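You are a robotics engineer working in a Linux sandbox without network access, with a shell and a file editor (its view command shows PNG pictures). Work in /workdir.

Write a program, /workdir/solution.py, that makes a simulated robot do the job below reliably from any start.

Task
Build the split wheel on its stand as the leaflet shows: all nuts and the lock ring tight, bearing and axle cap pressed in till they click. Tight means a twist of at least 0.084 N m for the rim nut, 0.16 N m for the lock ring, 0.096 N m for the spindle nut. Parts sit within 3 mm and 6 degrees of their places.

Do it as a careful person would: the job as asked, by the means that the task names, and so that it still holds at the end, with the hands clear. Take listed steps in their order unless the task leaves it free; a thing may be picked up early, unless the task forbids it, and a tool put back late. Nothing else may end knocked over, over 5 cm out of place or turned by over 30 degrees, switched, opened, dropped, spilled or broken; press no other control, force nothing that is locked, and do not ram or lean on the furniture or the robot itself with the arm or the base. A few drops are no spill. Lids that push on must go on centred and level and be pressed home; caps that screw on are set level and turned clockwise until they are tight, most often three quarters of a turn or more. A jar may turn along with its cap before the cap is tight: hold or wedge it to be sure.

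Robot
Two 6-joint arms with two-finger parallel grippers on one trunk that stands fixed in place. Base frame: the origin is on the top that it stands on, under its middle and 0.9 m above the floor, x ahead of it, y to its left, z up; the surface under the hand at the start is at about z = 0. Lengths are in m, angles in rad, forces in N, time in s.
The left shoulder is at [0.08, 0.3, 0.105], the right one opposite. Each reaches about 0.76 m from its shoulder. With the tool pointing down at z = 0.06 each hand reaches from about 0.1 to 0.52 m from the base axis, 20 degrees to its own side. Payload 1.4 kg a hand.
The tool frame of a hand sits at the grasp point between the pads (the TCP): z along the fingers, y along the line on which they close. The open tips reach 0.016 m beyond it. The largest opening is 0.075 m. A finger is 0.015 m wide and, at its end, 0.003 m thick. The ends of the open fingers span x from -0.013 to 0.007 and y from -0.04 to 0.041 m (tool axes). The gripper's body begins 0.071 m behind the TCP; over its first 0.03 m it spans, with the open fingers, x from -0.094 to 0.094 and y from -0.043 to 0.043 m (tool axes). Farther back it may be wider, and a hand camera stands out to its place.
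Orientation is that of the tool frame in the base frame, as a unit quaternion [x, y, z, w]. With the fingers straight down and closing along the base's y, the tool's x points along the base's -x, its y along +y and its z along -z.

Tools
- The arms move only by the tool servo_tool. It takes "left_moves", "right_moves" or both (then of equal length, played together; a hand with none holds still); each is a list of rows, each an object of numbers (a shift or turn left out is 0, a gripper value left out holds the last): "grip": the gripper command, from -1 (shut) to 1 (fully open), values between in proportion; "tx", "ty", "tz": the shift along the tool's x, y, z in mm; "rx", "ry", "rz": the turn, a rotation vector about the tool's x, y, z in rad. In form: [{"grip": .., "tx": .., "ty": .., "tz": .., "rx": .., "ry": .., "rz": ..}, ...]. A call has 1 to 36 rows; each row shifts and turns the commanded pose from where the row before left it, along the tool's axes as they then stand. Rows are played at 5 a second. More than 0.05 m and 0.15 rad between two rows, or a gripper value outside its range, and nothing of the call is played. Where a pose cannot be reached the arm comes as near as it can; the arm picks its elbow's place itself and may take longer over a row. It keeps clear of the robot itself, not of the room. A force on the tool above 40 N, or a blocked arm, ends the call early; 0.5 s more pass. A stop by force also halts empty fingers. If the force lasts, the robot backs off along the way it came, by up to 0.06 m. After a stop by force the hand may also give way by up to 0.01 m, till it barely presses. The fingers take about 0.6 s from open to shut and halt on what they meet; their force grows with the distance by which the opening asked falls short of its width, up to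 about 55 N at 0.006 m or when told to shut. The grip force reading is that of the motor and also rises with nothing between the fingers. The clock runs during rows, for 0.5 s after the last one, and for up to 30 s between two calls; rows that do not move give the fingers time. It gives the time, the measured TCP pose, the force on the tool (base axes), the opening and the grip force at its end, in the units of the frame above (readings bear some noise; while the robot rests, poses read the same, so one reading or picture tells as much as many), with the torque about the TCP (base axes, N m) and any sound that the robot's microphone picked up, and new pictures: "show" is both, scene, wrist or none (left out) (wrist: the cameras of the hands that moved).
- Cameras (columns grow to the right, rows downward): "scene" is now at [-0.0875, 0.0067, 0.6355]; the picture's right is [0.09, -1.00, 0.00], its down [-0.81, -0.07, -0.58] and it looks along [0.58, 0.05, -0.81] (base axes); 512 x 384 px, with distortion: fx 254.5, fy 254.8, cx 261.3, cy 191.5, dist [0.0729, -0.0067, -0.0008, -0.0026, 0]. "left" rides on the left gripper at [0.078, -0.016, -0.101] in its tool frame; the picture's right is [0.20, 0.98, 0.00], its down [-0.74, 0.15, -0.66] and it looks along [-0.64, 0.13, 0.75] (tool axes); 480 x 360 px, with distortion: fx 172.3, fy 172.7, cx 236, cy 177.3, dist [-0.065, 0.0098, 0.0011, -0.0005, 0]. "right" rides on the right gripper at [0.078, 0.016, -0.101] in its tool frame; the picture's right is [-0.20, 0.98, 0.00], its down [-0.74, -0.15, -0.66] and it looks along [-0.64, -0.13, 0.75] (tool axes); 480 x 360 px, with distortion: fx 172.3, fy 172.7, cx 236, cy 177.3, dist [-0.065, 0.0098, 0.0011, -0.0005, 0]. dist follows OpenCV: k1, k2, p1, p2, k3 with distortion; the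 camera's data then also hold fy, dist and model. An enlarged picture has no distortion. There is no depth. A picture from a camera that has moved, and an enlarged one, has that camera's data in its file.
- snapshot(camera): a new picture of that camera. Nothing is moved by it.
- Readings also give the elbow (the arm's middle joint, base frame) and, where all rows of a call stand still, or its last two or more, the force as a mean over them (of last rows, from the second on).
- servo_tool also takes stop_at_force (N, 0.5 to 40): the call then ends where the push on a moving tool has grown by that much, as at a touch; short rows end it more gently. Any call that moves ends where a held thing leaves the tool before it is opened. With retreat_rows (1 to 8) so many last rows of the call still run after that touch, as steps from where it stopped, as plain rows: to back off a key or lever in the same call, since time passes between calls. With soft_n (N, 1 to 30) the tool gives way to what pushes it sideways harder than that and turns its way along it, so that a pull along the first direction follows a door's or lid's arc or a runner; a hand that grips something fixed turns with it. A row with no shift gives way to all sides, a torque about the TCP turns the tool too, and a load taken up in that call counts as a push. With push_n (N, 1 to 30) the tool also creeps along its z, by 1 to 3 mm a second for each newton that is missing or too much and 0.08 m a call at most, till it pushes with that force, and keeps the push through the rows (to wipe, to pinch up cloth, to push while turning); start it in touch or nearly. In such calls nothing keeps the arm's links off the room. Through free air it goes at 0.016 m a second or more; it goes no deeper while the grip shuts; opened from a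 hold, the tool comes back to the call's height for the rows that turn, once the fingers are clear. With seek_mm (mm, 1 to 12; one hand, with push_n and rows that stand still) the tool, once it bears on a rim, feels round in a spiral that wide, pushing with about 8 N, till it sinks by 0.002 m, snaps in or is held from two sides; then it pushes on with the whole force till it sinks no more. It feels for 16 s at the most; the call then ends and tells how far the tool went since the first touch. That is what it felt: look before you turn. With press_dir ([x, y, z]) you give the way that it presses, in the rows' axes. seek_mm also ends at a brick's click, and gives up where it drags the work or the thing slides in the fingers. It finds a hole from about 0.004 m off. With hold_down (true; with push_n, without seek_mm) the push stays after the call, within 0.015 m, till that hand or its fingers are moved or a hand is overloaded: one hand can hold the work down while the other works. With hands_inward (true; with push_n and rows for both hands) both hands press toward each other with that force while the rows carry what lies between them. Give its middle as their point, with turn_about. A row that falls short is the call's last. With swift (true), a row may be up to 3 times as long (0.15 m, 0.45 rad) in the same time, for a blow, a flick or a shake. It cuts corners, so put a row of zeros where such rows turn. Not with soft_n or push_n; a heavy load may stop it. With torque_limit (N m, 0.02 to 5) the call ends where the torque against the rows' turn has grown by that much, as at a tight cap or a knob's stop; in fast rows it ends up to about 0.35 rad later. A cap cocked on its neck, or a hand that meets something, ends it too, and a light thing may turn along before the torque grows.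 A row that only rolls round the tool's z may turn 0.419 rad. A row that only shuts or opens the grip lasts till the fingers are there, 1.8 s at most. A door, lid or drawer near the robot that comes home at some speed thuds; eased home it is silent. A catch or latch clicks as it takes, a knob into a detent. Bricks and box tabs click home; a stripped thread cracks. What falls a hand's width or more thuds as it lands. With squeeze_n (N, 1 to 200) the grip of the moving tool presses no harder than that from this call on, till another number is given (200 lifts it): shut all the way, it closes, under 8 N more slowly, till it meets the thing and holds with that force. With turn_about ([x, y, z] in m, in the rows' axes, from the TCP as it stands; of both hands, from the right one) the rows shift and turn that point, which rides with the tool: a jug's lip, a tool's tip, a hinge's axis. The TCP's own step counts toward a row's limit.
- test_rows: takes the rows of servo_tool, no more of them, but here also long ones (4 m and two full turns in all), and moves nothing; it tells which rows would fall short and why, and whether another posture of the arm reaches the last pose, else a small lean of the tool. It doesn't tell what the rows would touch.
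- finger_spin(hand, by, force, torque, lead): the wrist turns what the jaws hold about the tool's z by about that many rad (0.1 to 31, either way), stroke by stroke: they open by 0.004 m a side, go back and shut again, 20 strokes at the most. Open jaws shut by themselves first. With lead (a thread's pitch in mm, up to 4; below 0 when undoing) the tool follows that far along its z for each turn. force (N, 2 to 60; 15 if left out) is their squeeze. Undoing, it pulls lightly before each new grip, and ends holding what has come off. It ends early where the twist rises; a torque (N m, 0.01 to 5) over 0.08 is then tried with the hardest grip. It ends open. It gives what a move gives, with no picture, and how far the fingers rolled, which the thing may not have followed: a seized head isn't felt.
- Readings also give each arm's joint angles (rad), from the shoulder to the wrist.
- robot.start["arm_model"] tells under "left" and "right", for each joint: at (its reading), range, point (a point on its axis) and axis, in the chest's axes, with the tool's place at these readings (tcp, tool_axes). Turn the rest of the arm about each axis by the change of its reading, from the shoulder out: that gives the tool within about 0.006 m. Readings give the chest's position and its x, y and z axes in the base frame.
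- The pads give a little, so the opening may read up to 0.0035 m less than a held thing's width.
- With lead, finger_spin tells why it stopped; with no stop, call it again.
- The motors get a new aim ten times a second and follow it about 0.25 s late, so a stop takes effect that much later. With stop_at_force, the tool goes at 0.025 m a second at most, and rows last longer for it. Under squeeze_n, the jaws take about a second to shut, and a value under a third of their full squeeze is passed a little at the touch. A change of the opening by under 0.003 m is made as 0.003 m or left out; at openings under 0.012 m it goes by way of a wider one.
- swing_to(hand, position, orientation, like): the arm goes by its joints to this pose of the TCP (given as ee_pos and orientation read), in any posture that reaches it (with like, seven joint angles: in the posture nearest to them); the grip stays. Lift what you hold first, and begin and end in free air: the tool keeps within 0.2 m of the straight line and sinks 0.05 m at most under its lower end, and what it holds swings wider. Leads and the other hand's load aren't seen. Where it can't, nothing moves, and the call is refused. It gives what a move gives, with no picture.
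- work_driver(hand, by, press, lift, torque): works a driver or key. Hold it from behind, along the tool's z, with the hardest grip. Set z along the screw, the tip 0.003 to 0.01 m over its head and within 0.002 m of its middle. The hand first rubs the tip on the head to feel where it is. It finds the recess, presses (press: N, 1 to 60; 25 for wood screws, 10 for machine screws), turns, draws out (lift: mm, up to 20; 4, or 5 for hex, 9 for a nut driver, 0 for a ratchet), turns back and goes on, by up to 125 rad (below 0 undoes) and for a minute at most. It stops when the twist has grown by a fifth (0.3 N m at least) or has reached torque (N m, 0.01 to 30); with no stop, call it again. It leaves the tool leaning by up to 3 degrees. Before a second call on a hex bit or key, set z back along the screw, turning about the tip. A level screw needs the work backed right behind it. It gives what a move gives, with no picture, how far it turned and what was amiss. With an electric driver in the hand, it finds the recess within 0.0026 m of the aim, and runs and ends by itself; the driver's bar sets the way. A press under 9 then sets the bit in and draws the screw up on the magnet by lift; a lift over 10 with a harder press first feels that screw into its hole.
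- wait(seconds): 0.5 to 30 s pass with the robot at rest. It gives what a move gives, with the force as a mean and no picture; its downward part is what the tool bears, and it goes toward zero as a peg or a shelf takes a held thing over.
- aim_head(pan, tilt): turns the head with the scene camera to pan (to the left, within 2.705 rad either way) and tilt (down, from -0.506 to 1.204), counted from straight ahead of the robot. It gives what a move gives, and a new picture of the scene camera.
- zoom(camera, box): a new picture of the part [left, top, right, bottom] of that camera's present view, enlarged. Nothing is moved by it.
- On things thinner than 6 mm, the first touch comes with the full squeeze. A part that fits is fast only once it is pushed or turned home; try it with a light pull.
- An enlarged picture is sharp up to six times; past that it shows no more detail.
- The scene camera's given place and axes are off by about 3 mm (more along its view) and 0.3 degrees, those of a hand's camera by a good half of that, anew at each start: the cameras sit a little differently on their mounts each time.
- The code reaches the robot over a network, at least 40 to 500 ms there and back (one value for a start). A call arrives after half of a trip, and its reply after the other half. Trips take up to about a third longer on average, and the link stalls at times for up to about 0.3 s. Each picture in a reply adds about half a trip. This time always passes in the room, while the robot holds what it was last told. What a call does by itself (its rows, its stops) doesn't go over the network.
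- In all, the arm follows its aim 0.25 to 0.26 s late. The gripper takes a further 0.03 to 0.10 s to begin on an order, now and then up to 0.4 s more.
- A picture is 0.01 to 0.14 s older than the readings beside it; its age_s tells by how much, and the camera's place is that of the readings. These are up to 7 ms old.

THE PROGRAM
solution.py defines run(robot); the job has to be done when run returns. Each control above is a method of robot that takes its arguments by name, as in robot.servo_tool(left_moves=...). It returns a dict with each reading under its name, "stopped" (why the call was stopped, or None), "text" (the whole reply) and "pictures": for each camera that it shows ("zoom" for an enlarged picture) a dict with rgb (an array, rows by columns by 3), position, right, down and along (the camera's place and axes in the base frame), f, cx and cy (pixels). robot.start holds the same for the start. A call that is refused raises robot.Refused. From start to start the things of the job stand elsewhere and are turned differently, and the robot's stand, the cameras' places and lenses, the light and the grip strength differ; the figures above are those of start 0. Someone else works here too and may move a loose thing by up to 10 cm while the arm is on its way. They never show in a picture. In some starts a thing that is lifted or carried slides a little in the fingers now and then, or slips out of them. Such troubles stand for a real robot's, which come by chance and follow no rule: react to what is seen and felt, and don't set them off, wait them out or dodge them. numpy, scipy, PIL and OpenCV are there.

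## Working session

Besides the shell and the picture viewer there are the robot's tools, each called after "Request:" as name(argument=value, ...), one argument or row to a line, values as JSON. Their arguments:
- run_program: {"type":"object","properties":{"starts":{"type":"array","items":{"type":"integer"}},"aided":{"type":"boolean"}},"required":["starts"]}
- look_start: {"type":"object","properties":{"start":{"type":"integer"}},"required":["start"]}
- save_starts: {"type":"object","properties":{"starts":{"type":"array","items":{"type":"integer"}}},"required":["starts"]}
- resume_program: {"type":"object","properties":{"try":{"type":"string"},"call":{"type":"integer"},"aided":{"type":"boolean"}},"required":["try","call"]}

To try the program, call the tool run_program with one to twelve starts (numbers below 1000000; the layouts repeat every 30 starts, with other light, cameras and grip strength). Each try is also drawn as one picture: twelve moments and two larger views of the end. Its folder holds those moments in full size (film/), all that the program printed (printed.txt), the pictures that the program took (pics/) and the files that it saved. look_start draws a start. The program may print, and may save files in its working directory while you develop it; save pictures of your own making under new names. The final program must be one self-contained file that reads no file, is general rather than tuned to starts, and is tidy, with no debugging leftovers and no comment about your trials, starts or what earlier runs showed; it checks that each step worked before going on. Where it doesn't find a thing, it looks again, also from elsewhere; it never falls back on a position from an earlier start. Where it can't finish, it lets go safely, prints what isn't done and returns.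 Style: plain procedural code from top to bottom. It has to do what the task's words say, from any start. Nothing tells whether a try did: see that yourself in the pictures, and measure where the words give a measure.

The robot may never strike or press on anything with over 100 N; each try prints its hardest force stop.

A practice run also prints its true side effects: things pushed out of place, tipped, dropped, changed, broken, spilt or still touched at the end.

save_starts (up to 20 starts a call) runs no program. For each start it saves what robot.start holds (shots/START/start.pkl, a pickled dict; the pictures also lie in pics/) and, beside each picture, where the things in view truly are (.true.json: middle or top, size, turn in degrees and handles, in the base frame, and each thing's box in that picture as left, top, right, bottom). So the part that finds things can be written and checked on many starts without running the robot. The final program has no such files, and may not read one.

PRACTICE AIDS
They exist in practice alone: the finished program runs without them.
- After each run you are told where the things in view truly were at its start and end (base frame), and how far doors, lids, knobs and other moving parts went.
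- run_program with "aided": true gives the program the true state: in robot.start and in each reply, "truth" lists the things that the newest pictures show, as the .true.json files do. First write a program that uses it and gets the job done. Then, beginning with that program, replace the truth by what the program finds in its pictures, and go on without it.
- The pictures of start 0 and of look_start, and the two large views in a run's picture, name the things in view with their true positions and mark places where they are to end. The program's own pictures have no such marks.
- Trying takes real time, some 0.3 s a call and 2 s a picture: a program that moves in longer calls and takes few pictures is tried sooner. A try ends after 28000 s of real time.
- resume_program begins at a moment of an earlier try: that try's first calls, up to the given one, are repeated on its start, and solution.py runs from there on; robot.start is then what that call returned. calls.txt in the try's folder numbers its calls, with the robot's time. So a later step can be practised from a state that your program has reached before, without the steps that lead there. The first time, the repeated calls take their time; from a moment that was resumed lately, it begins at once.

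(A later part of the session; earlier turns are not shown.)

```bash
cd /workdir && cat src/g_plan.py
```

```text
# ---------------------------------------------------------------- choosing grasps

YAW_STEP = 15 * DEG
YAWS = np.arange(24) * YAW_STEP


def grasp_pose(kind, yaw, pitch, side=1):
    """The tool's pose in the part's frame."""
    T = pointing_down((0, 0, 0), 0, pitch)
    T[:3, 3] = (-carried(T, PINCH[None])[0, 0], side * GRASPS[kind].get("aside", 0) * MM,
                GRASPS[kind]["tips"] * MM - carried(T, finger_ends(0))[:, 2].min())
    return about_z(yaw) @ T


def opening_for(kind, spare):
    return min((GRASPS[kind]["across"] + spare) * MM, OPENING)


def hover_height(part):
    return 22 * MM + max(height_of(part.kind) - GRASPS[part.kind]["tips"] * MM - 8 * MM, 0)


def grasps_on(world, part, pitch, side):
    """For each of the yaws: the tool's pose on the part, whether the part can be held so, and whether the
    fingertips have to feel for the floor. A part that has fallen over is taken across its middle."""
    kind, frame, axis = part.kind, part.pose, part.pose[:3, 2]
    every = 4 if period_of(kind) == 60 * DEG else 1
    if lean(part.pose) > 30 * DEG:
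        middle = carried(part.pose, height_of(kind) / 2 * UP[None])[0]
        frame = pose(middle - (GRASPS[kind]["tips"] + 4) * MM * UP, np.arctan2(axis[1], axis[0]) * UP)
        every = 12 if lean(part.pose) < 150 * DEG else 1
    poses = frame @ np.array([grasp_pose(kind, yaw, pitch, side) for yaw in YAWS])
    ends = carried(poses, np.vstack([finger_ends(opening_for(kind, spare)) for spare in (2, 8, 14)]))
    short = np.maximum(floor_under(world, ends) - ends[..., 2], 0).max(1)
    poses[:, 2, 3] += short
    feels = short > 0.2 * MM
    return poses, (np.arange(24) % every == 0) & (short < 3.2 * MM) & ~(feels & (abs(pitch) > 11 * DEG)), feels


def pose_costs(world, arm, poses, rise, width, ignore, allowed=True):
    """What it costs to come down by rise to each of the tool poses; infinite where that can't be done."""
    costs = np.where(allowed, np.zeros(len(poses)), np.inf)
    for height in (0, 4 * MM, rise / 2, rise):
        open_to = np.isfinite(costs)
        if not open_to.any():
            break
        q, room = joints_for(arm, raised(poses[open_to], height))
        gap, reached = np.full(len(q), -1.0), room > (-0.08 if height else -0.04)
        if reached.any():
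            gap[reached] = clearance(world, arm, q[reached], width, ignore)
        cost = np.exp(-room.clip(-0.1) / 0.06) + 0.05 * q[:, 5] ** 2 + (height > 0) * 6 * np.exp(-gap.clip(0) / 0.0025)
        costs[open_to] += np.where(gap > (2 * MM if height else -0.5 * MM), cost, np.inf)
    return costs


def ways_to_take(world, part, pitches):
    """Yields for each pitch, arm and side that will do: the grasps of all yaws in the part's frame, and their costs."""
    for pitch in np.array(pitches) * DEG:
        for side in (1, -1) if "aside" in GRASPS[part.kind] else (1,):
            poses, allowed, feels = grasps_on(world, part, pitch, side)
            for arm in world.arms:
                costs = pose_costs(world, arm, poses, hover_height(part), opening_for(part.kind, 14), [part], allowed)
                if np.isfinite(costs).any():
                    yield Thing(arm=arm, pitch=pitch, grasps=inverse(part.pose) @ poses, feels=feels,
                                costs=costs + (arm is not world.arm) + (not arm.calibrated))


def better_plan(best, way, costs):
    k = np.argmin(costs)
    if costs[k] >= (best.cost if best else np.inf):
        return best
    return Thing(cost=costs[k], arm=way.arm, grasp=way.grasps[k], feels=way.feels[k])


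def over_sweep(costs, steps):
    """The worst of the costs met in turning clockwise from each yaw by so many steps."""
    return np.max([np.roll(costs, k) for k in range(steps + 1)], 0)


def place_costs(world, arm, part, place, grasp):
    """For each of the yaws, what it costs to set the part on its place with this grasp, and to start its thread."""
    seat = raised(place.pose, max(place.drop, place.rest))
    costs = pose_costs(world, arm, np.array([seat @ about_z(yaw) @ grasp for yaw in YAWS]),
                       place.rise - max(place.drop, place.rest), opening_for(part.kind, 7), [part])
    return over_sweep(costs, round(place.first_turn / YAW_STEP))


def plan_carry(world, part, place):
    """The best arm and grasp to bring a part that stands upright to its place; or None."""
    best, turns = None, np.arange(0, 24, round(place.period / YAW_STEP))
    for way in ways_to_take(world, part, (0, 10, 16, 22, 28, 35, 42)):
        if 4 * way.pitch + way.costs.min() < (best.cost if best else np.inf):
            k = np.argmin(way.costs)
            put = np.roll(place_costs(world, way.arm, part, place, way.grasps[k]), k)
            best = better_plan(best, way, way.costs + 4 * way.pitch + put[(np.arange(24)[:, None] + turns) % 24].min(1))
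    return best


def plan_goal(world, arm, place):
    """The pose on its place that is best for the part as it is now held."""
    costs = place_costs(world, arm, arm.held, place, inverse(arm.grip))[::round(place.period / YAW_STEP)]
    if not np.isfinite(costs).any():
        raise Setback("its place can't be reached with this grip")
    return place.pose @ about_z(np.argmin(costs) * place.period)


def plan_lift(world, part):
    """The best arm and grasp to lift a part, however it lies, so that it can be stood up; or None."""
    best = None
    for way in ways_to_take(world, part, (0, 10, -10, 20, -20, 28, -28, 35, -35, 42)):
        down = -way.grasps[:, 2, 2]
        slant = np.arccos(np.clip(down if "sided" in SHAPES[part.kind] else np.abs(down), -1, 1))
        best = better_plan(best, way, way.costs + 25 * slant)
    return best


def free_spots(world, kind):
    """Some places on the board with room for the part and the fingers, and what each costs."""
    reach = np.maximum(BOARD_SIZE[:2] / 2 - radius_of(kind) - 20 * MM, MM)
    spots = carried(world.board.pose, grid_of(*[np.arange(-r, r, 0.006) for r in reach]) + BOARD_SIZE[2] / 2 * UP)
    from_hub = length((spots - world.hub.pose[:3, 3])[:, :2])
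    room = [length((spots - part.pose[:3, 3])[:, :2]) - radius_of(part.kind) for part in standing(world)]
    room = np.min(room + [from_hub - radius_of("tyre") - 10 * MM], 0) - radius_of(kind)
    costs, best = 6 * from_hub - 200 * np.minimum(room, 25 * MM), []
    for k in np.argsort(costs):
        if len(best) < 6 and room[k] > MM and all(length(spots[k] - spots[other]) > 0.04 for other in best):
            best.append(k)
    if not best:
        raise Setback("there is no room to put it down")
    return spots[best], costs[best]


def plan_rest(world, arm):
    """The pose in which to let the held part go on a free spot, as nearly upright as the arm allows."""
    kind = arm.held.kind
    if "sided" not in SHAPES[kind] and arm.grip[2, 2] > 0:
        arm.grip = arm.anchor = flipped(kind, arm.grip)
    grasp, (spots, spot_costs) = inverse(arm.grip), free_spots(world, kind)
    for tilt in np.arange(0, 125, 5) * DEG:
        T = pose(turn=tilt * unit(np.cross(grasp[:3, 2], -UP)))
        lowest = np.vstack([carried(T, surface_points(kind)), carried(T @ grasp, finger_ends(arm.width))])[:, 2].min()
        rests = np.array([pose(spot + (0.3 * MM - lowest) * UP, yaw * UP) @ T for spot in spots for yaw in YAWS])
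        costs = pose_costs(world, arm, rests @ grasp, 25 * MM, opening_for(kind, 7), [])
        if np.isfinite(costs).any():
            return rests[np.argmin(costs + spot_costs.repeat(len(YAWS)))]
    raise Setback("there is no room to put it down")


def stroke_pose(nut, yaw, pitch):
    """The tool's pose for turning a nut, with the fingertips clear of what lies under it."""
    return pose(nut.pose[:3, 3] + 2 * MM * UP) @ grasp_pose(nut.kind, yaw, pitch)


def plan_strokes(world, arm, nut, place):
    """The pitch and the yaws between which the nut is best turned, with one step to spare at each end."""
    best = None
    for pitch in np.array([0, 8, 16]) * DEG:
        poses = np.array([stroke_pose(place, yaw, pitch) for yaw in YAWS])
        costs = pose_costs(world, arm, poses, place.rise, opening_for(nut.kind, 12), [nut])
        for steps in (12, 8, 4):
            total = over_sweep(costs, steps + 2) + 10 * pitch + 100 / steps
            if total.min() < (best.cost if best else np.inf):
                first = YAWS[np.argmin(total)] - YAW_STEP
                best = Thing(cost=total.min(), pitch=pitch, first=first, last=first - steps * YAW_STEP)
    if best is None:
        raise Setback("there is no room to turn it")
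    return best


def plan_press(world, arm, part, place):
    """The tool's pose, about the middle of the part's top, for pressing on it with the two fingertips."""
    best, least = None, np.inf
    for pitch in np.array([2, 6, 10, 15, 20, 26]) * DEG:
        T = pointing_down((0, 0, 0), 0, pitch)
        ends = carried(T, finger_ends(0))
        T[:3, 3] = -ends[np.argmin(ends[:, 2])] * [min(pitch / (6 * DEG), 1), 0, 1]
        poses = np.array([about_z(yaw) @ T for yaw in YAWS])
        costs = 6 * pitch + pose_costs(world, arm, pose(top_of(part, place)) @ poses, 12 * MM, place.press,
                                       [part] + [world.hub] * (place.press == 0))
        if costs.min() < least:
            best, least = poses[np.argmin(costs)], costs.min()
    if best is None:
        raise Setback("there is no room to press it")
    return best


def top_of(part, place):
    return np.r_[place.pose[:2, 3], part.pose[2, 3] + height_of(part.kind)]
```

```bash
cd /workdir && cat src/h_work.py
```

```text
# ---------------------------------------------------------------- getting ready and searching

def look_from_afar(world, arm, point, turn=0.0):
    """Looks about a point from a safe distance, with the wrist rolled by about that much. Returns the view."""
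    sight = unit(TIP * UP - arm.mount[:3, 3])
    ways = np.array([(yaw, pitch * DEG, distance) for yaw in YAWS for pitch in (0, 12, 24) for distance in (0.11, 0.15)])
    poses = np.array([pointing_down(point, yaw, pitch) @ pose(-TIP * UP - distance * sight) for yaw, pitch, distance in ways])
    q, room = joints_for(arm, poses)
    usable = (room > 0.08) & (clearance(world, arm, q, arm.width) > 29 * MM)
    if not usable.any():
        raise Setback("there is no place to look from")
    costs = np.abs(q[:, 5] - turn) + ways @ [0, 0.5, 5]
    travel(world, arm, poses[np.argmin(np.where(usable, costs, np.inf))])
    view = look(world, arm, about=box_about(pose(point - 20 * MM * UP), 85 * MM, 30 * MM))
    view.gain = arm.gain = colour_gain(world, view, arm.gain)
    return view


def call_up(world, arm):
    """Makes this arm the one at work: parks the other, and calibrates this one if that is still to do."""
    for other in world.arms:
        if other is not arm:
            park(world, other)
    world.arm, turns, good_looks = arm, [0.5, -0.5, 0, 1.1, -1.1], 0
    while not arm.calibrated:
        if not turns:
            raise Setback(f"the {arm.name} hand can't find its bearings")
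        arm.mount_known = arm.mount_known or calibrate_mount(world, arm)
        good_looks += look_from_afar(world, arm, world.hub.pose[:3, 3] + 50 * MM * UP, turns.pop(0)).placed
        arm.calibrated = good_looks >= 2


def search_views(world, part):
    """Yields views in which a lost part may show: from where the hand is, from the head, then from all round."""
    part.searches += 1
    if part.pose is not None and part.searches % 2 and not world.arm.parked:
        under = np.r_[part.pose[:2, 3], floor_under(world, part.pose[None, :3, 3])]
        yield look(world, world.arm, about=box_about(pose(under), radius_of(part.kind) + 45 * MM, 20 * MM))
    yield scene_view(world, 0)
    round_the_wheel = [(0, 0, 0.05), (0.08, 0.08, 0), (0.08, -0.08, 0), (-0.09, 0, 0)]
    along_the_board = [(0, y, 0) for y in (0.16, -0.16, 0.3, -0.3)]
    for point in world.hub.pose[:3, 3] + np.array(round_the_wheel + along_the_board):
        arm = min(world.arms, key=lambda arm: length(arm.points[0] - point))
        call_up(world, arm)
        for turn in (1.3, -1.3):
            yield look_from_afar(world, arm, point, turn)


def locate(world, part, place):
    """Looks for a lost part, also on its place, on its way down to it and on its pegs. Returns whether it was found."""
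    nests = [raised(place.pose, height) for height in [place.rest, *place.gates]]
    nests += [raised(p.pose, shoulder_for(part.kind)) for p in world.parts if p.kind == SHAPES[part.kind].get("peg")]
    return any(find_part(world, view, part, nests) for view in search_views(world, part))


def see(world, arm, part, doubt, least=100):
    """Looks at a part, which counts as lost if it does not show."""
    if not look(world, arm, part, doubt, least=least).seen:
        part.state = "lost"
        raise Setback("it is not where it was")


def home_in(world, arm, part, doubt, target, tolerance):
    """Moves the empty hand till a look at the part shows it at the pose target(), within so many mm along its axes."""
    for attempt in range(4):
        (see if part.state == "loose" else look)(world, arm, part, doubt)
        miss = difference(target(), tool_pose(arm))
        near = (np.abs(miss[:3] @ target()[:3, :3]) < np.array(tolerance) * MM).all() and length(miss[3:]) < 4 * DEG
        if near or attempt == 3:
            return
        trim(arm)
        move(world, arm, target(), run_up=miss[2] > -8 * MM)


# ---------------------------------------------------------------- picking and placing

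def take(world, part, plan):
    """Picks the part up as planned."""
    arm, kind, planned, hover = plan.arm, part.kind, part.pose, hover_height(part)
    above, askew = raised(planned @ plan.grasp, hover), 2 * DEG < lean(planned) < 30 * DEG
    call_up(world, arm)
    if np.trace(tool_doubt(arm, joints_for(arm, above)[0][0])[:3, :3]) > (4.5 * MM) ** 2:
        look_from_afar(world, arm, planned[:3, 3], joints_for(arm, above)[0][0, 5])
    travel(world, arm, above, opening_for(kind, 14))
    see(world, arm, part, doubt_of(part, 3, 0.3 + askew, 3 * askew, 6), least=160)
    if length((part.pose - planned)[:3, 3]) > 8 * MM:
        raise Setback("it has been moved")
    trim(arm)
    move(world, arm, part.pose @ plan.grasp)
    home_in(world, arm, part, doubt_of(part, 0.7, 0.2, askew, 2), lambda: part.pose @ plan.grasp, (2, 2.5, 1.5))
    if plan.feels:
        follow(world, arm, eased(arm.aim, raised(arm.aim, -3 * MM), 2 * MM))
    play(world, arm, [arm.aim], 0, squeeze_n=GRASPS[kind].get("squeeze", 200))
    if not -4 * MM < arm.width - GRASPS[kind]["across"] * MM < 2.5 * MM:
        part.state = "lost"
        raise Setback("the fingers did not get hold of it")
    grip = inverse(plan.grasp)
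    arm.grip = arm.anchor = nudged(grip, difference(inverse(tool_pose(arm)) @ part.pose, grip) * [1, 0, 1, 0, 1, 0])
    arm.held, part.state = part, "held"
    move(world, arm, raised(tool_pose(arm), hover + 5 * MM), 6 * MM)
    trim(arm)
    look(world, arm)


def let_go(world, arm, state, T):
    """Opens the fingers, so that the part comes to lie at the pose, and lifts them clear of it."""
    part, opening = arm.held, max(opening_for(arm.held.kind, 7), arm.width + 7 * MM)
    arm.held, arm.lead, part.state, part.pose = None, np.zeros(6), state, T
    part.doubt = doubt_of(part, 0.35, 0.3, 0.2, 1)
    move(world, arm, tool_pose(arm), opening=opening)
    if arm.width < opening - 3 * MM:
        play(world, arm, [arm.aim], opening)
    withdraw(world, arm)


def set_down(world, arm):
    """Stands the held part on a free spot of the board."""
    rest = plan_rest(world, arm)
    travel(world, arm, raised(rest, 25 * MM) @ inverse(arm.grip))
    for height in (8 * MM, -1.5 * MM):
        look(world, arm, least=160)
        trim(arm)
        move(world, arm, raised(rest, height) @ inverse(arm.grip), 4 * MM)
    let_go(world, arm, "loose", pose(np.r_[held_pose(arm)[:2, 3], BOARD_SIZE[2]], heading(rest) * UP))


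def held_target(arm, place, height):
    """Where the held part is to be, this high over its place, with the tool turned as little as can be."""
    turn = wrapped(heading(held_pose(arm)) - heading(place.pose))
    return raised(place.pose, height) @ about_z(turn - wrapped(turn, place.period) * (place.period > YAW_STEP))


def miss_at(world, arm, place, height):
    """Looks at the held part over its place, and returns the step that would bring it to that height there."""
    look(world, arm, about=box_about(raised(place.pose, height - 15 * MM), max(radius_of(place.kind), 20 * MM), 15 * MM))
    return difference(held_target(arm, place, height), held_pose(arm))


def line_up(world, arm, place, height, tolerance):
    """Brings the held part over its place in free air, looking till it is there."""
    for attempt in range(5):
        miss, allowed = miss_at(world, arm, place, height), tolerance * (1 + attempt / 4)
        trim(arm)
        if attempt == 4 or (length(miss[:2]) < allowed and abs(miss[2]) < 2.5 * MM and length(miss[3:]) < 40 * allowed):
            return
        move(world, arm, held_target(arm, place, height) @ inverse(arm.grip), run_up=miss[2] > -8 * MM)


def feel_round(world, arm, shift, radius):
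    """Shifts the command and leads it round in a spiral, twisting the held part to and fro."""
    aims = []
    for k in range(1, 21):
        size, angle = radius * min(k / 10, 1, (20 - k) / 2), k * np.pi / 4
        step = shift * min(k / 3, 1) + size * np.r_[np.cos(angle), np.sin(angle), 0, 0, 0, 15 * np.sin(angle / 2)]
        aims.append(nudged(arm.aim @ arm.grip, step) @ inverse(arm.grip))
    follow(world, arm, aims)


def sink_to(world, arm, place, height, slack):
    """Lowers the held part to a height, feeling for the way where it catches. Returns whether it came near enough."""
    move(world, arm, held_target(arm, place, height) @ inverse(arm.grip), 5 * MM)
    for radius in (2.5 * MM, 4 * MM, None):
        miss = miss_at(world, arm, place, height)
        if miss[2] > -slack:
            return True
        if radius:
            feel_round(world, arm, miss * [1, 1, 0, 1, 1, 1] - np.r_[1.5 * MM * UP, 0, 0, 0], radius)
    return False


def thread_on(world, arm, place, gate):
    """Takes the held part down through a tight entry."""
    for attempt in range(3):
        line_up(world, arm, place, gate + 3.5 * MM, 0.7 * MM)
        if sink_to(world, arm, place, gate - 7 * MM, 3.7 * MM):
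            return
        move(world, arm, held_target(arm, place, gate + 9 * MM) @ inverse(arm.grip))
    raise Setback("it does not go on")


def deliver(world, arm, place):
    """Carries the held part to the wheel and lets it go on its place; a nut is first given a short turn."""
    place.clicks = world.clicks
    travel(world, arm, raised(plan_goal(world, arm, place), place.rise) @ inverse(arm.grip))
    if place.rise > place.gates[0] + 10 * MM:
        line_up(world, arm, place, place.rise, 2 * MM)
    for gate in place.gates:
        thread_on(world, arm, place, gate)
    height, slack = (place.drop, 4 * MM) if place.drop else (place.rest - 2.5 * MM, 5 * MM)
    if not sink_to(world, arm, place, height, slack):
        raise Setback("it does not go down to its place")
    if place.first_turn:
        start = raised(tool_pose(arm), -1.5 * MM)
        swing(world, arm, start, place, -place.first_turn, 0.14, torque_limit=place.twist)
    let_go(world, arm, "placed", held_target(arm, place, place.rest))


def sits(part, place):
    """Whether the part lies on its place, though it may still have to be screwed or pressed home."""
    off = (part.pose - place.pose)[:3, 3]
    return length(off[:2]) < 2.5 * MM and -2.5 * MM < off[2] < place.rest + 2.5 * MM and lean(part.pose) < 5 * DEG
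```

```bash
cd /workdir && cat src/i_fasten.py src/j_main.py
```

```text
# ---------------------------------------------------------------- screwing and pressing

def swing(world, arm, start, place, angle, pace, opening=None, **options):
    """Turns the tool from a true pose about the place's axis, following the thread if the fingers are shut.

    With an opening, the fingers first get time to go there. Returns why that ended early, or None.
    """
    angles = np.linspace(0, angle, int(abs(angle) / pace) + 2)
    angles = angles[1:] if opening is None else np.r_[0, 0, 0, angles]
    sink = place.pitch / (2 * np.pi) * (not opening)
    targets = turned_about(place.pose[:3, 3], angles[:, None] * UP, angles[:, None] * sink * UP) @ start
    aims = aims_for(arm, np.array([joints_to(arm, T) for T in targets]))
    return play(world, arm, aims, opening, swift=pace > 0.145, **options)


def tighten(world, arm, place, strokes):
    """Turns the gripped nut on in small steps while the wrist has room. Returns whether its twist was reached."""
    start, angle = tool_pose(arm), 0.0
    room = wrapped(heading(start) - strokes.last - np.pi / 2) + np.pi / 2 + YAW_STEP
    while arm.twist < place.twist and angle < room:
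        swing(world, arm, turned_about(place.pose[:3, 3], [-angle * UP])[0] @ start, place, -6 * DEG, 0.06)
        angle += 6 * DEG
    return arm.twist >= place.twist


def screw_down(world, arm, nut, place):
    """Turns a nut home stroke by stroke: briskly while it is far from its seat, then slowly till it is tight."""
    strokes, opening, period = plan_strokes(world, arm, nut, place), opening_for(nut.kind, 12), period_of(nut.kind)
    doubt, tight = spread(0.3, 1.5, 0.5, 8), False

    def first_yaw():
        return strokes.first + wrapped(heading(nut.pose) - strokes.first + period / 4, period) - period / 4

    def first_pose():
        return stroke_pose(nut, first_yaw(), strokes.pitch)

    travel(world, arm, raised(first_pose(), place.rise - place.rest + 3 * MM), opening)
    for stroke in range(30):
        home_in(world, arm, nut, doubt, first_pose, (1.5, 1.5, 1.5))
        before, angle, left = heading(tool_pose(arm)), strokes.last - first_yaw(), (nut.pose - place.pose)[2, 3]
        near = left < place.pitch * abs(angle) / (2 * np.pi) + 0.8 * MM
        stop = swing(world, arm, first_pose(), place, angle, 0.14 if near else 0.35, 0,
                     torque_limit=0.6 * place.twist, squeeze_n=200 if near and period < YAW_STEP else 30)
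        if arm.width < (GRASPS[nut.kind]["across"] - 4) * MM:
            nut.state = "lost"
            raise Setback("the fingers did not get hold of it")
        tight = (stop or arm.twist > place.twist / 2) and tighten(world, arm, place, strokes)
        turned = wrapped(heading(tool_pose(arm)) - before + np.pi / 2) - np.pi / 2
        nut.pose = raised(nut.pose, turned * place.pitch / (2 * np.pi)) @ about_z(turned)
        if tight:
            break
        yaw = strokes.last + wrapped(heading(tool_pose(arm)) - strokes.last - np.pi / 2) + np.pi / 2
        swing(world, arm, stroke_pose(nut, yaw, strokes.pitch), place, first_yaw() - yaw, 0.35, opening)
    move(world, arm, tool_pose(arm), opening=opening)
    trim(arm)
    withdraw(world, arm)
    look(world, arm, nut, doubt)
    if not tight or (nut.pose - place.pose)[2, 3] > 1.5 * MM:
        raise Setback("it binds before it is home" if tight else "it does not get tight")


def press_home(world, arm, part, place):
    """Presses on the part with the fingertips, harder and harder, till it clicks.

    The arm is soft: the force comes from commanding it that far beyond the part.
    """
    if world.clicks > place.clicks:
        return
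    offset, doubt = plan_press(world, arm, part, place), spread(0.3, 1, 0.5)
    over_spindle = max((place.pose[2, 3] + place.rise) - top_of(part, place)[2], 8 * MM)
    travel(world, arm, pose(top_of(part, place) + over_spindle * UP) @ offset, place.press)
    if over_spindle > 10 * MM:
        home_in(world, arm, part, doubt, lambda: pose(top_of(part, place) + over_spindle * UP) @ offset, (1.5, 1.5, 2))
    home_in(world, arm, part, doubt, lambda: pose(top_of(part, place) + 4 * MM * UP) @ offset, (0.9, 0.9, 2))
    start, level = arm.aim, tool_pose(arm)[2, 3]
    for depth in np.array([10, 24, 36, 46, 55, 64]) * MM:
        stop = play(world, arm, eased(arm.aim, raised(start, -depth), 4 * MM))
        if stop or world.clicks > place.clicks or tool_pose(arm)[2, 3] < level - 16 * MM:
            break
    follow(world, arm, eased(arm.aim, raised(start, 4 * MM), 8 * MM))
    trim(arm)
    withdraw(world, arm)
    look(world, arm, part, doubt)
    if world.clicks == place.clicks and (part.pose - place.pose)[2, 3] > 0.4 * place.rest:
        raise Setback("it did not click")


# ---------------------------------------------------------------- the job

def places_on(hub):
    """The leaflet's steps as places in the base frame; the studs are taken crosswise."""
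    places = []
    for step in STEPS:
        mm = {key: step.get(key, 0) * MM for key in ("seat", "rest", "drop", "pitch", "press")}
        top = (73.3 if step.get("studs") else 127) * MM
        for x, y in [STUDS[k] for k in (0, 2, 1, 3)] if step.get("studs") else [(0, 0)]:
            places.append(Thing(
                kind=step["kind"], pose=hub @ pose((x * MM, y * MM, mm["seat"])), rise=top + 6 * MM - mm["seat"],
                gates=[gate * MM - mm["seat"] for gate in step["gates"]], twist=step.get("twist"),
                period=period_of(step["kind"]) if step["kind"] == "outer rim" else YAW_STEP,
                first_turn=60 * DEG * ("pitch" in step), pressed="press" in step, clicks=0, tries=0, **mm))
    return places


def back_off(world, arm):
    """Gets the hand clear after a setback, opening it first unless it holds a part."""
    try:
        if not arm.held:
            play(world, arm, [arm.aim], min(max(arm.width + 8 * MM, 25 * MM), OPENING))
        withdraw(world, arm)
        trim(arm)
    except Setback as setback:
        print(f"The {arm.name} hand could not back off: {setback}.")


def shift(world, part):
    """Lifts a part, however it lies, and stands it on a free spot."""
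    plan = plan_lift(world, part)
    if plan is None:
        part.state = "lost"
        raise Setback("it can't be reached")
    take(world, part, plan)
    set_down(world, plan.arm)


def fit_step(world, part, place):
    """Does the next thing that brings the part nearer to being fitted. Returns whether it now is."""
    if part.state == "loose" and sits(part, place):
        part.state = "placed"
    elif part.state == "loose":
        plan = plan_carry(world, part, place) if lean(part.pose) < 30 * DEG else None
        take(world, part, plan) if plan else shift(world, part)
        place.tries = 0
    elif part.state == "held":
        place.tries += 1
        deliver(world, world.arm, place) if place.tries <= 2 else set_down(world, world.arm)
    else:
        if world.arm.parked:
            look_from_afar(world, world.arm, place.pose[:3, 3])
        see(world, world.arm, part, doubt_of(part, 0.5, 3, 1, 3))
        if not sits(part, place):
            part.state = "loose"
            raise Setback("it has not gone down to its place")
        if place.pitch:
            screw_down(world, world.arm, part, place)
        if place.pressed:
            press_home(world, world.arm, part, place)
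        return True
    return False


def clear_step(world, part, place):
    """Does the next thing that gets the part out of the tyre's way. Returns whether it now is."""
    if part.state == "held":
        set_down(world, world.arm)
    elif in_the_way(world, part):
        shift(world, part)
    else:
        return True
    return False


def in_the_way(world, part):
    """Whether the part would be out of the fingers' reach under the tyre's bulge."""
    return length((part.pose - world.hub.pose)[:2, 3]) - radius_of(part.kind) < radius_of("tyre") + 8 * MM


def persist(world, step, part, place):
    """Repeats a step till it is finished, recovering from setbacks and looking for the part when it is lost."""
    troubles = []
    for attempt in range(30):
        try:
            if part.state == "lost" and not locate(world, part, place):
                break
            if step(world, part, place):
                return
        except Setback as setback:
            print(f"Trouble with the {part.kind}: {setback}.")
            back_off(world, world.arm)
            troubles.append(str(setback))
            if troubles.count(str(setback)) > 5:
                break
    raise Setback(f"the {part.kind} " + ("is nowhere to be seen" if part.state == "lost" else "could not be fitted"))


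def put_away(world):
    """Puts down whatever is still held and takes the hands clear."""
    for arm in sorted(world.arms, key=lambda arm: arm.parked):
        for attempt in range(3):
            try:
                if arm.held:
                    set_down(world, arm)
                park(world, arm)
            except Setback as setback:
                print(f"Trouble with the {arm.name} hand: {setback}.")
                back_off(world, arm)


def run(robot):
    todo = places_on(np.eye(4))
    kinds = ["hub"] + sorted((place.kind for place in todo), key=list(SHAPES).index)
    world = Thing(robot=robot, arms=[make_arm(robot.start, name) for name in ("left", "right")],
                  parts=[Thing(kind=kind, pose=None, state="lost", searches=0) for kind in kinds],
                  boxes=[], scene_error=np.eye(4), scene_gain=1.0, clicks=0)
    world.hub, world.arm = world.parts[0], world.arms[0]
    try:
        survey(world)
        todo = places_on(world.hub.pose)
        call_up(world, min(world.arms, key=lambda arm: length(arm.points[0] - world.hub.pose[:3, 3])))
        for part in [part for part in world.parts if part.state == "loose" and in_the_way(world, part)]:
            persist(world, clear_step, part, next(place for place in todo if place.kind == part.kind))
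        while todo:
            spares = [part for part in world.parts if part.kind == todo[0].kind and part.state != "placed"]
            persist(world, fit_step, min(spares, key=lambda part: part.state == "lost"), todo[0])
            print(f"Fitted: {todo.pop(0).kind}.")
    except Setback as setback:
        print(f"Stopped, since {setback}. Not done: {', '.join(place.kind for place in todo)}.")
    put_away(world)
```

```bash
cd /workdir && cat src/b_vision.py
```

```text
# ---------------------------------------------------------------- pictures

def camera_pose(picture):
    T = pose(picture["position"])
    T[:3, :3] = Rotation.from_matrix(np.c_[picture["right"], picture["down"], picture["along"]]).as_matrix()
    return T


def view_of(picture, camera):
    """A picture without distortion, ready for matching, as taken from the given camera pose."""
    tones = cv2.GaussianBlur(picture["rgb"].astype(np.float32), (0, 0), 0.8)
    tones += 10
    return Thing(pose=camera, f=picture["f"], centre=np.array([picture["cx"], picture["cy"]]), rgb=picture["rgb"],
                 tones=np.sqrt(tones, out=tones), edges=None)


def project(view, points):
    seen = carried(inverse(view.pose), points)
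    return view.centre + view.f * seen[..., :2] / np.maximum(seen[..., 2:], 1e-3)


def in_view(view, points, margin=4):
    pixels = project(view, points)
    return ((pixels > margin) & (pixels < np.array(view.rgb.shape[1::-1]) - 1 - margin)).all(-1)


def cropped(view, points):
    """The part of the view that holds the points."""
    pixels, size = project(view, points), np.array(view.rgb.shape[1::-1])
    low = np.clip(pixels.min(0) - 8, 0, size - 16).astype(int)
    high = np.clip(pixels.max(0) + 8, low + 16, size).astype(int)
    window = np.s_[low[1]:high[1], low[0]:high[0]]
    return Thing(pose=view.pose, f=view.f, centre=view.centre - low, rgb=view.rgb[window], tones=view.tones[window],
                 edges=edges_of(view)[(slice(None),) + window])


def zoom_box(lens, camera, points, least):
    """The box of the plain picture that holds the points, at least so many pixels wide."""
    seen = carried(inverse(camera), points)
    xy = np.clip(seen[:, :2] / np.maximum(seen[:, 2:], 1e-3), -1.6, 1.6)
    r2 = (xy ** 2).sum(1, keepdims=True)
    pixels = [lens["cx"], lens["cy"]] + lens["f"] * xy * (1 + lens["dist"][0] * r2 + lens["dist"][1] * r2 ** 2)
    size = np.array(lens["rgb"].shape[1::-1])
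    low, high = np.clip(pixels.min(0), 0, size), np.clip(pixels.max(0), 0, size)
    half = size * np.clip(((high - low) / size).max(), least / size[0], 0.8) / 2
    middle = np.clip((low + high) / 2, half, size - half)
    return [int(v) for v in np.r_[middle - half, middle + half]]


def pixel_index(pixels, shape):
    return tuple(np.clip(pixels[..., k] + 0.5, 0, shape[-1 - k] - 1).astype(int) for k in (1, 0))


def edge_maps(tones):
    gx, gy = cv2.Sobel(tones, -1, 1, 0) / 8, cv2.Sobel(tones, -1, 0, 1) / 8
    xx, xy, yy = (np.einsum("vuc,vuc->vu", a, b) for a, b in ((gx, gx), (gx, gy), (gy, gy)))
    strength, direction = np.sqrt(xx + yy), np.arctan2(2 * xy, xx - yy)
    crest = np.clip(2.5 * (strength / (cv2.GaussianBlur(strength, (0, 0), 2.5) + 0.01) - 0.8), 0, 1)
    weight = 255 * crest * (xx + yy) / (xx + yy + 0.2 ** 2)
    return np.array([np.uint8(weight * np.exp(4 * (np.cos(direction - k * np.pi / 4) - 1)) + 0.5) for k in range(8)])


def edges_of(view):
    """Edge strength from 0 to 255 for each of eight directions; worked out in strips, to spare memory."""
    if view.edges is None:
        view.edges = np.concatenate([edge_maps(view.tones[:, max(left - 12, 0):left + 492])[..., min(left, 12):][..., :480]
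                                     for left in range(0, view.rgb.shape[1], 480)], 2)
    return view.edges


def blurred_edges(view, blur):
    return np.array([cv2.GaussianBlur(m, (0, 0), blur) for m in edges_of(view)])


def edge_pixels(view, points, tangents):
    """The pixels of points on edges, and the edges' normals there."""
    pixels = project(view, points)
    along = unit(project(view, points + 0.1 * MM * tangents) - pixels)
    return pixels, along[..., ::-1] * [1, -1]


def direction_bins(normals):
    return np.rint(np.arctan2(normals[..., 1], normals[..., 0]) / (np.pi / 8)).astype(int) % 8


def edge_support(maps, pixels, normals):
    """The mean edge strength, from 0 to 1, under rows of pixels, each in its direction."""
    return maps[(direction_bins(normals),) + pixel_index(pixels, maps.shape)].mean(-1) / 255


def nearest_edges(view, pixels, normals, reach):
    """How far along each normal the picture's edge lies, and whether there is one."""
    steps = np.arange(-reach - 1, reach + 1.1, 0.5)
    line = pixels[:, None] + steps[:, None] * normals[:, None]
    tones = np.stack([map_coordinates(view.tones[..., c], [line[..., 1], line[..., 0]], order=1, mode="nearest")
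                      for c in range(view.tones.shape[2])], -1)
    slope = length(tones[:, 2:] - tones[:, :-2])
    peaks = (slope[:, 1:-1] >= slope[:, :-2]) & (slope[:, 1:-1] > slope[:, 2:])
    best = np.argmax(peaks * slope[:, 1:-1] * np.exp(-(steps[2:-2] / reach) ** 2), 1) + 1
    a, b, c = (slope[np.arange(len(best)), best + k] for k in (-1, 0, 1))
    return steps[best + 1] + 0.25 * (a - c) / np.minimum(a - 2 * b + c, -1e-6), peaks.any(1) & (b > 0.12)


# ---------------------------------------------------------------- laying models on a picture

def fit_of(kind, T, doubt, free=False):
    """A pose to be fitted, with the covariance of what is expected. A free one is searched for by itself."""
    return Thing(kind=kind, pose=T, expected=T, doubt=doubt, left=doubt, free=free, match=0.0)


def viewer_at(T, doubt, arm=None):
    """The fit of what carries the camera: an arm's tool, with its fingers and load, or the camera alone."""
    viewer = fit_of(None, T, doubt)
    viewer.mount, viewer.width = (arm.mount, arm.width) if arm else (np.eye(4), None)
    viewer.load = [(arm.held.kind, arm.grip)] if arm and arm.held else []
    return viewer


def trace_edges(view, viewer, fits, others):
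    """Gives each fit the points and tangents, in its own frame, of those of its edges that the view shows."""
    view.pose = viewer.pose @ viewer.mount
    eye = view.pose[:3, 3]
    solids = solids_of(fits + others) + [(kind, viewer.pose @ grip) for kind, grip in viewer.load]
    for fit in fits:
        points, tangents = [], []
        for kind, T in solids_of([fit]):
            on, along = outline(kind, carried(inverse(T), eye[None])[0], 4 * length(T[:3, 3] - eye) / view.f)
            points.append(carried(T, on))
            tangents.append(along @ T[:3, :3].T)
        points, tangents = np.vstack(points), np.vstack(tangents)
        keep = in_view(view, points)
        if keep.any():
            keep[keep] = ~hidden(points[keep], viewer, solids)
        fit.points, fit.tangents = carried(inverse(fit.pose), points[keep]), tangents[keep] @ fit.pose[:3, :3]
        fit.count, fit.shown = keep.sum(), keep.mean()


def edges_in_place(fits):
    return (np.vstack([np.zeros((0, 3))] + [carried(fit.pose, fit.points) for fit in fits]),
            np.vstack([np.zeros((0, 3))] + [fit.tangents @ fit.pose[:3, :3].T for fit in fits]))


def pixel_motion(view, points, centre):
    """How the pixels of the points move with a step about the centre: an array of n x 2 x 6."""
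    seen = carried(inverse(view.pose), points)
    axes = view.pose[:3, :3].T
    shift = view.f / seen[:, 2, None, None] * (axes[:2] - (seen[:, :2] / seen[:, 2:])[..., None] * axes[2])
    return np.concatenate([shift, np.cross((points - centre)[:, None], shift)], -1)


def root_of(covariance):
    values, vectors = np.linalg.eigh(covariance)
    return vectors[:, values > 1e-12] * np.sqrt(values[values > 1e-12])


def search_step(view, fits, moved):
    """The step of the moved fit that best lays the fits' edges on the picture, by a random search that narrows."""
    points, tangents = edges_in_place(fits)
    root, rng = root_of(moved.doubt), np.random.default_rng(len(points))
    if len(points) < 12 or root.size == 0:
        return np.zeros(6)
    chosen = rng.permutation(len(points))[:350]
    pixels, normals = edge_pixels(view, points[chosen], tangents[chosen])
    motion = np.float32(pixel_motion(view, points[chosen], moved.pose[:3, 3]) @ root)
    effect = np.einsum("nai,naj->ij", motion, motion) / len(motion)
    mean, scatter, bins = np.zeros(len(effect)), np.eye(len(effect)), direction_bins(normals)
    for attempt in range(16):
        blur = np.sqrt(np.trace(effect @ scatter))
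        if blur < 0.8:
            break
        shrink = int(np.clip(blur / 6, 1, min(view.rgb.shape[:2]) / 8))
        maps = [cv2.resize(m, None, fx=1 / shrink, fy=1 / shrink, interpolation=cv2.INTER_AREA) for m in edges_of(view)]
        maps = np.array([cv2.GaussianBlur(np.float32(m), (0, 0), max(0.2 * blur / shrink, 0.6)) for m in maps])
        tries = np.float32(rng.multivariate_normal(mean, scatter, 1200 if attempt else 5000))
        u, v = (np.clip((pixels[:, k] + 0.5 + tries @ motion[:, k].T) / shrink, 0, maps.shape[2 - k] - 1).astype(int)
                for k in (0, 1))
        score = np.log(maps[bins, v, u].mean(1) + 0.025) - 0.006 * (tries ** 2).sum(1)
        elite = tries[np.argsort(-score)[:45]]
        mean, scatter = elite.mean(0), 0.2 * scatter + 0.9 * np.atleast_2d(np.cov(elite.T))
    return root @ mean


def search_turn(view, fit):
    """The turn about the fit's own axis that best lays its holes, studs and corners on the picture."""
    doubt = np.sqrt(fit.pose[:3, 2] @ fit.doubt[3:, 3:] @ fit.pose[:3, 2])
    telling = np.abs((unit(np.cross(UP, fit.points)) * fit.tangents).sum(1)) < 0.999
    if telling.sum() < 8 or doubt < 1.2 * DEG:
        return 0.0
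    angles = np.linspace(-1, 1, 91) * min(3 * doubt, period_of(fit.kind) / 2)
    turned = np.array([fit.pose @ about_z(angle) for angle in angles])
    edges = edge_pixels(view, carried(turned, fit.points[telling]),
                        fit.tangents[telling] @ np.swapaxes(turned[:, :3, :3], 1, 2))
    return angles[np.argmax(edge_support(blurred_edges(view, 1.2), *edges) * np.exp(-0.02 * (angles / doubt) ** 2))]


def refine(view, viewer, fits, reaches):
    """Draws the viewer and the fits to the nearest edges, looking so many pixels far in each round.

    Leaves in each its pose and remaining covariance, and in each fit the share of its edges that matched.
    """
    fits = [fit for fit in fits if len(fit.points)]
    movers = [viewer] + fits
    roots = [root_of(m.doubt) for m in movers]
    ends = np.cumsum([0] + [root.shape[1] for root in roots])
    columns = [slice(a, b) for a, b in zip(ends, ends[1:])]
    owner = np.repeat(np.arange(1, len(movers)), [len(fit.points) for fit in fits])
    for reach in reaches if fits else ():
        points, tangents = edges_in_place(fits)
        pixels, normals = edge_pixels(view, points, tangents)
        offsets, found = nearest_edges(view, pixels, normals, reach)
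        found &= in_view(view, points, 2)
        rows, pull = np.zeros((len(points), ends[-1])), np.zeros(ends[-1])
        for k, (m, root, column) in enumerate(zip(movers, roots, columns)):
            own, sign = (owner > 0, -1) if m is viewer else (owner == k, 1)
            motion = pixel_motion(view, points[own], m.pose[:3, 3])
            rows[own, column] = sign * np.einsum("na,nai->ni", normals[own], motion) @ root
            pull[column] = np.linalg.lstsq(root, difference(m.expected, m.pose), rcond=None)[0]
        change = np.zeros(ends[-1])
        for scale in reach / np.array([1.5, 2.5, 3.0]):
            weights = found / (1 + ((offsets - rows @ change) / scale) ** 2) ** 2 / 1.5 ** 2
            remaining = np.linalg.inv(rows.T @ (rows * weights[:, None]) + np.eye(ends[-1]))
            change = remaining @ (rows.T @ (weights * offsets) + pull)
        for m, root, column in zip(movers, roots, columns):
            m.pose, m.left = nudged(m.pose, root @ change[column]), root @ remaining[column, column] @ root.T
        matched = found & (np.abs(offsets - rows @ change) < 1.0)
        for k, fit in enumerate(fits, 1):
            fit.match = matched[owner == k].mean()
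        view.pose = viewer.pose @ viewer.mount


def lay_on(view, viewer, fits, others):
    """Fits the viewer and the fits to the view, coarsely and then finely. The others only hide things."""
    trace_edges(view, viewer, fits, others)
    free, landmarks = [fit for fit in fits if fit.free], [fit for fit in fits if not fit.free]
    enough = sum(fit.count for fit in landmarks) > 150
    viewer.pose = nudged(viewer.pose, -search_step(view, landmarks if enough else fits, viewer))
    view.pose = viewer.pose @ viewer.mount
    for fit in free:
        fit.pose = nudged(fit.pose, search_step(view, [fit], fit))
    trace_edges(view, viewer, fits, others)
    refine(view, viewer, fits, (4, 3))
    for fit in free:
        fit.pose = fit.pose @ about_z(search_turn(view, fit))
    trace_edges(view, viewer, fits, others)
    refine(view, viewer, fits, (2.5, 2, 2))
```

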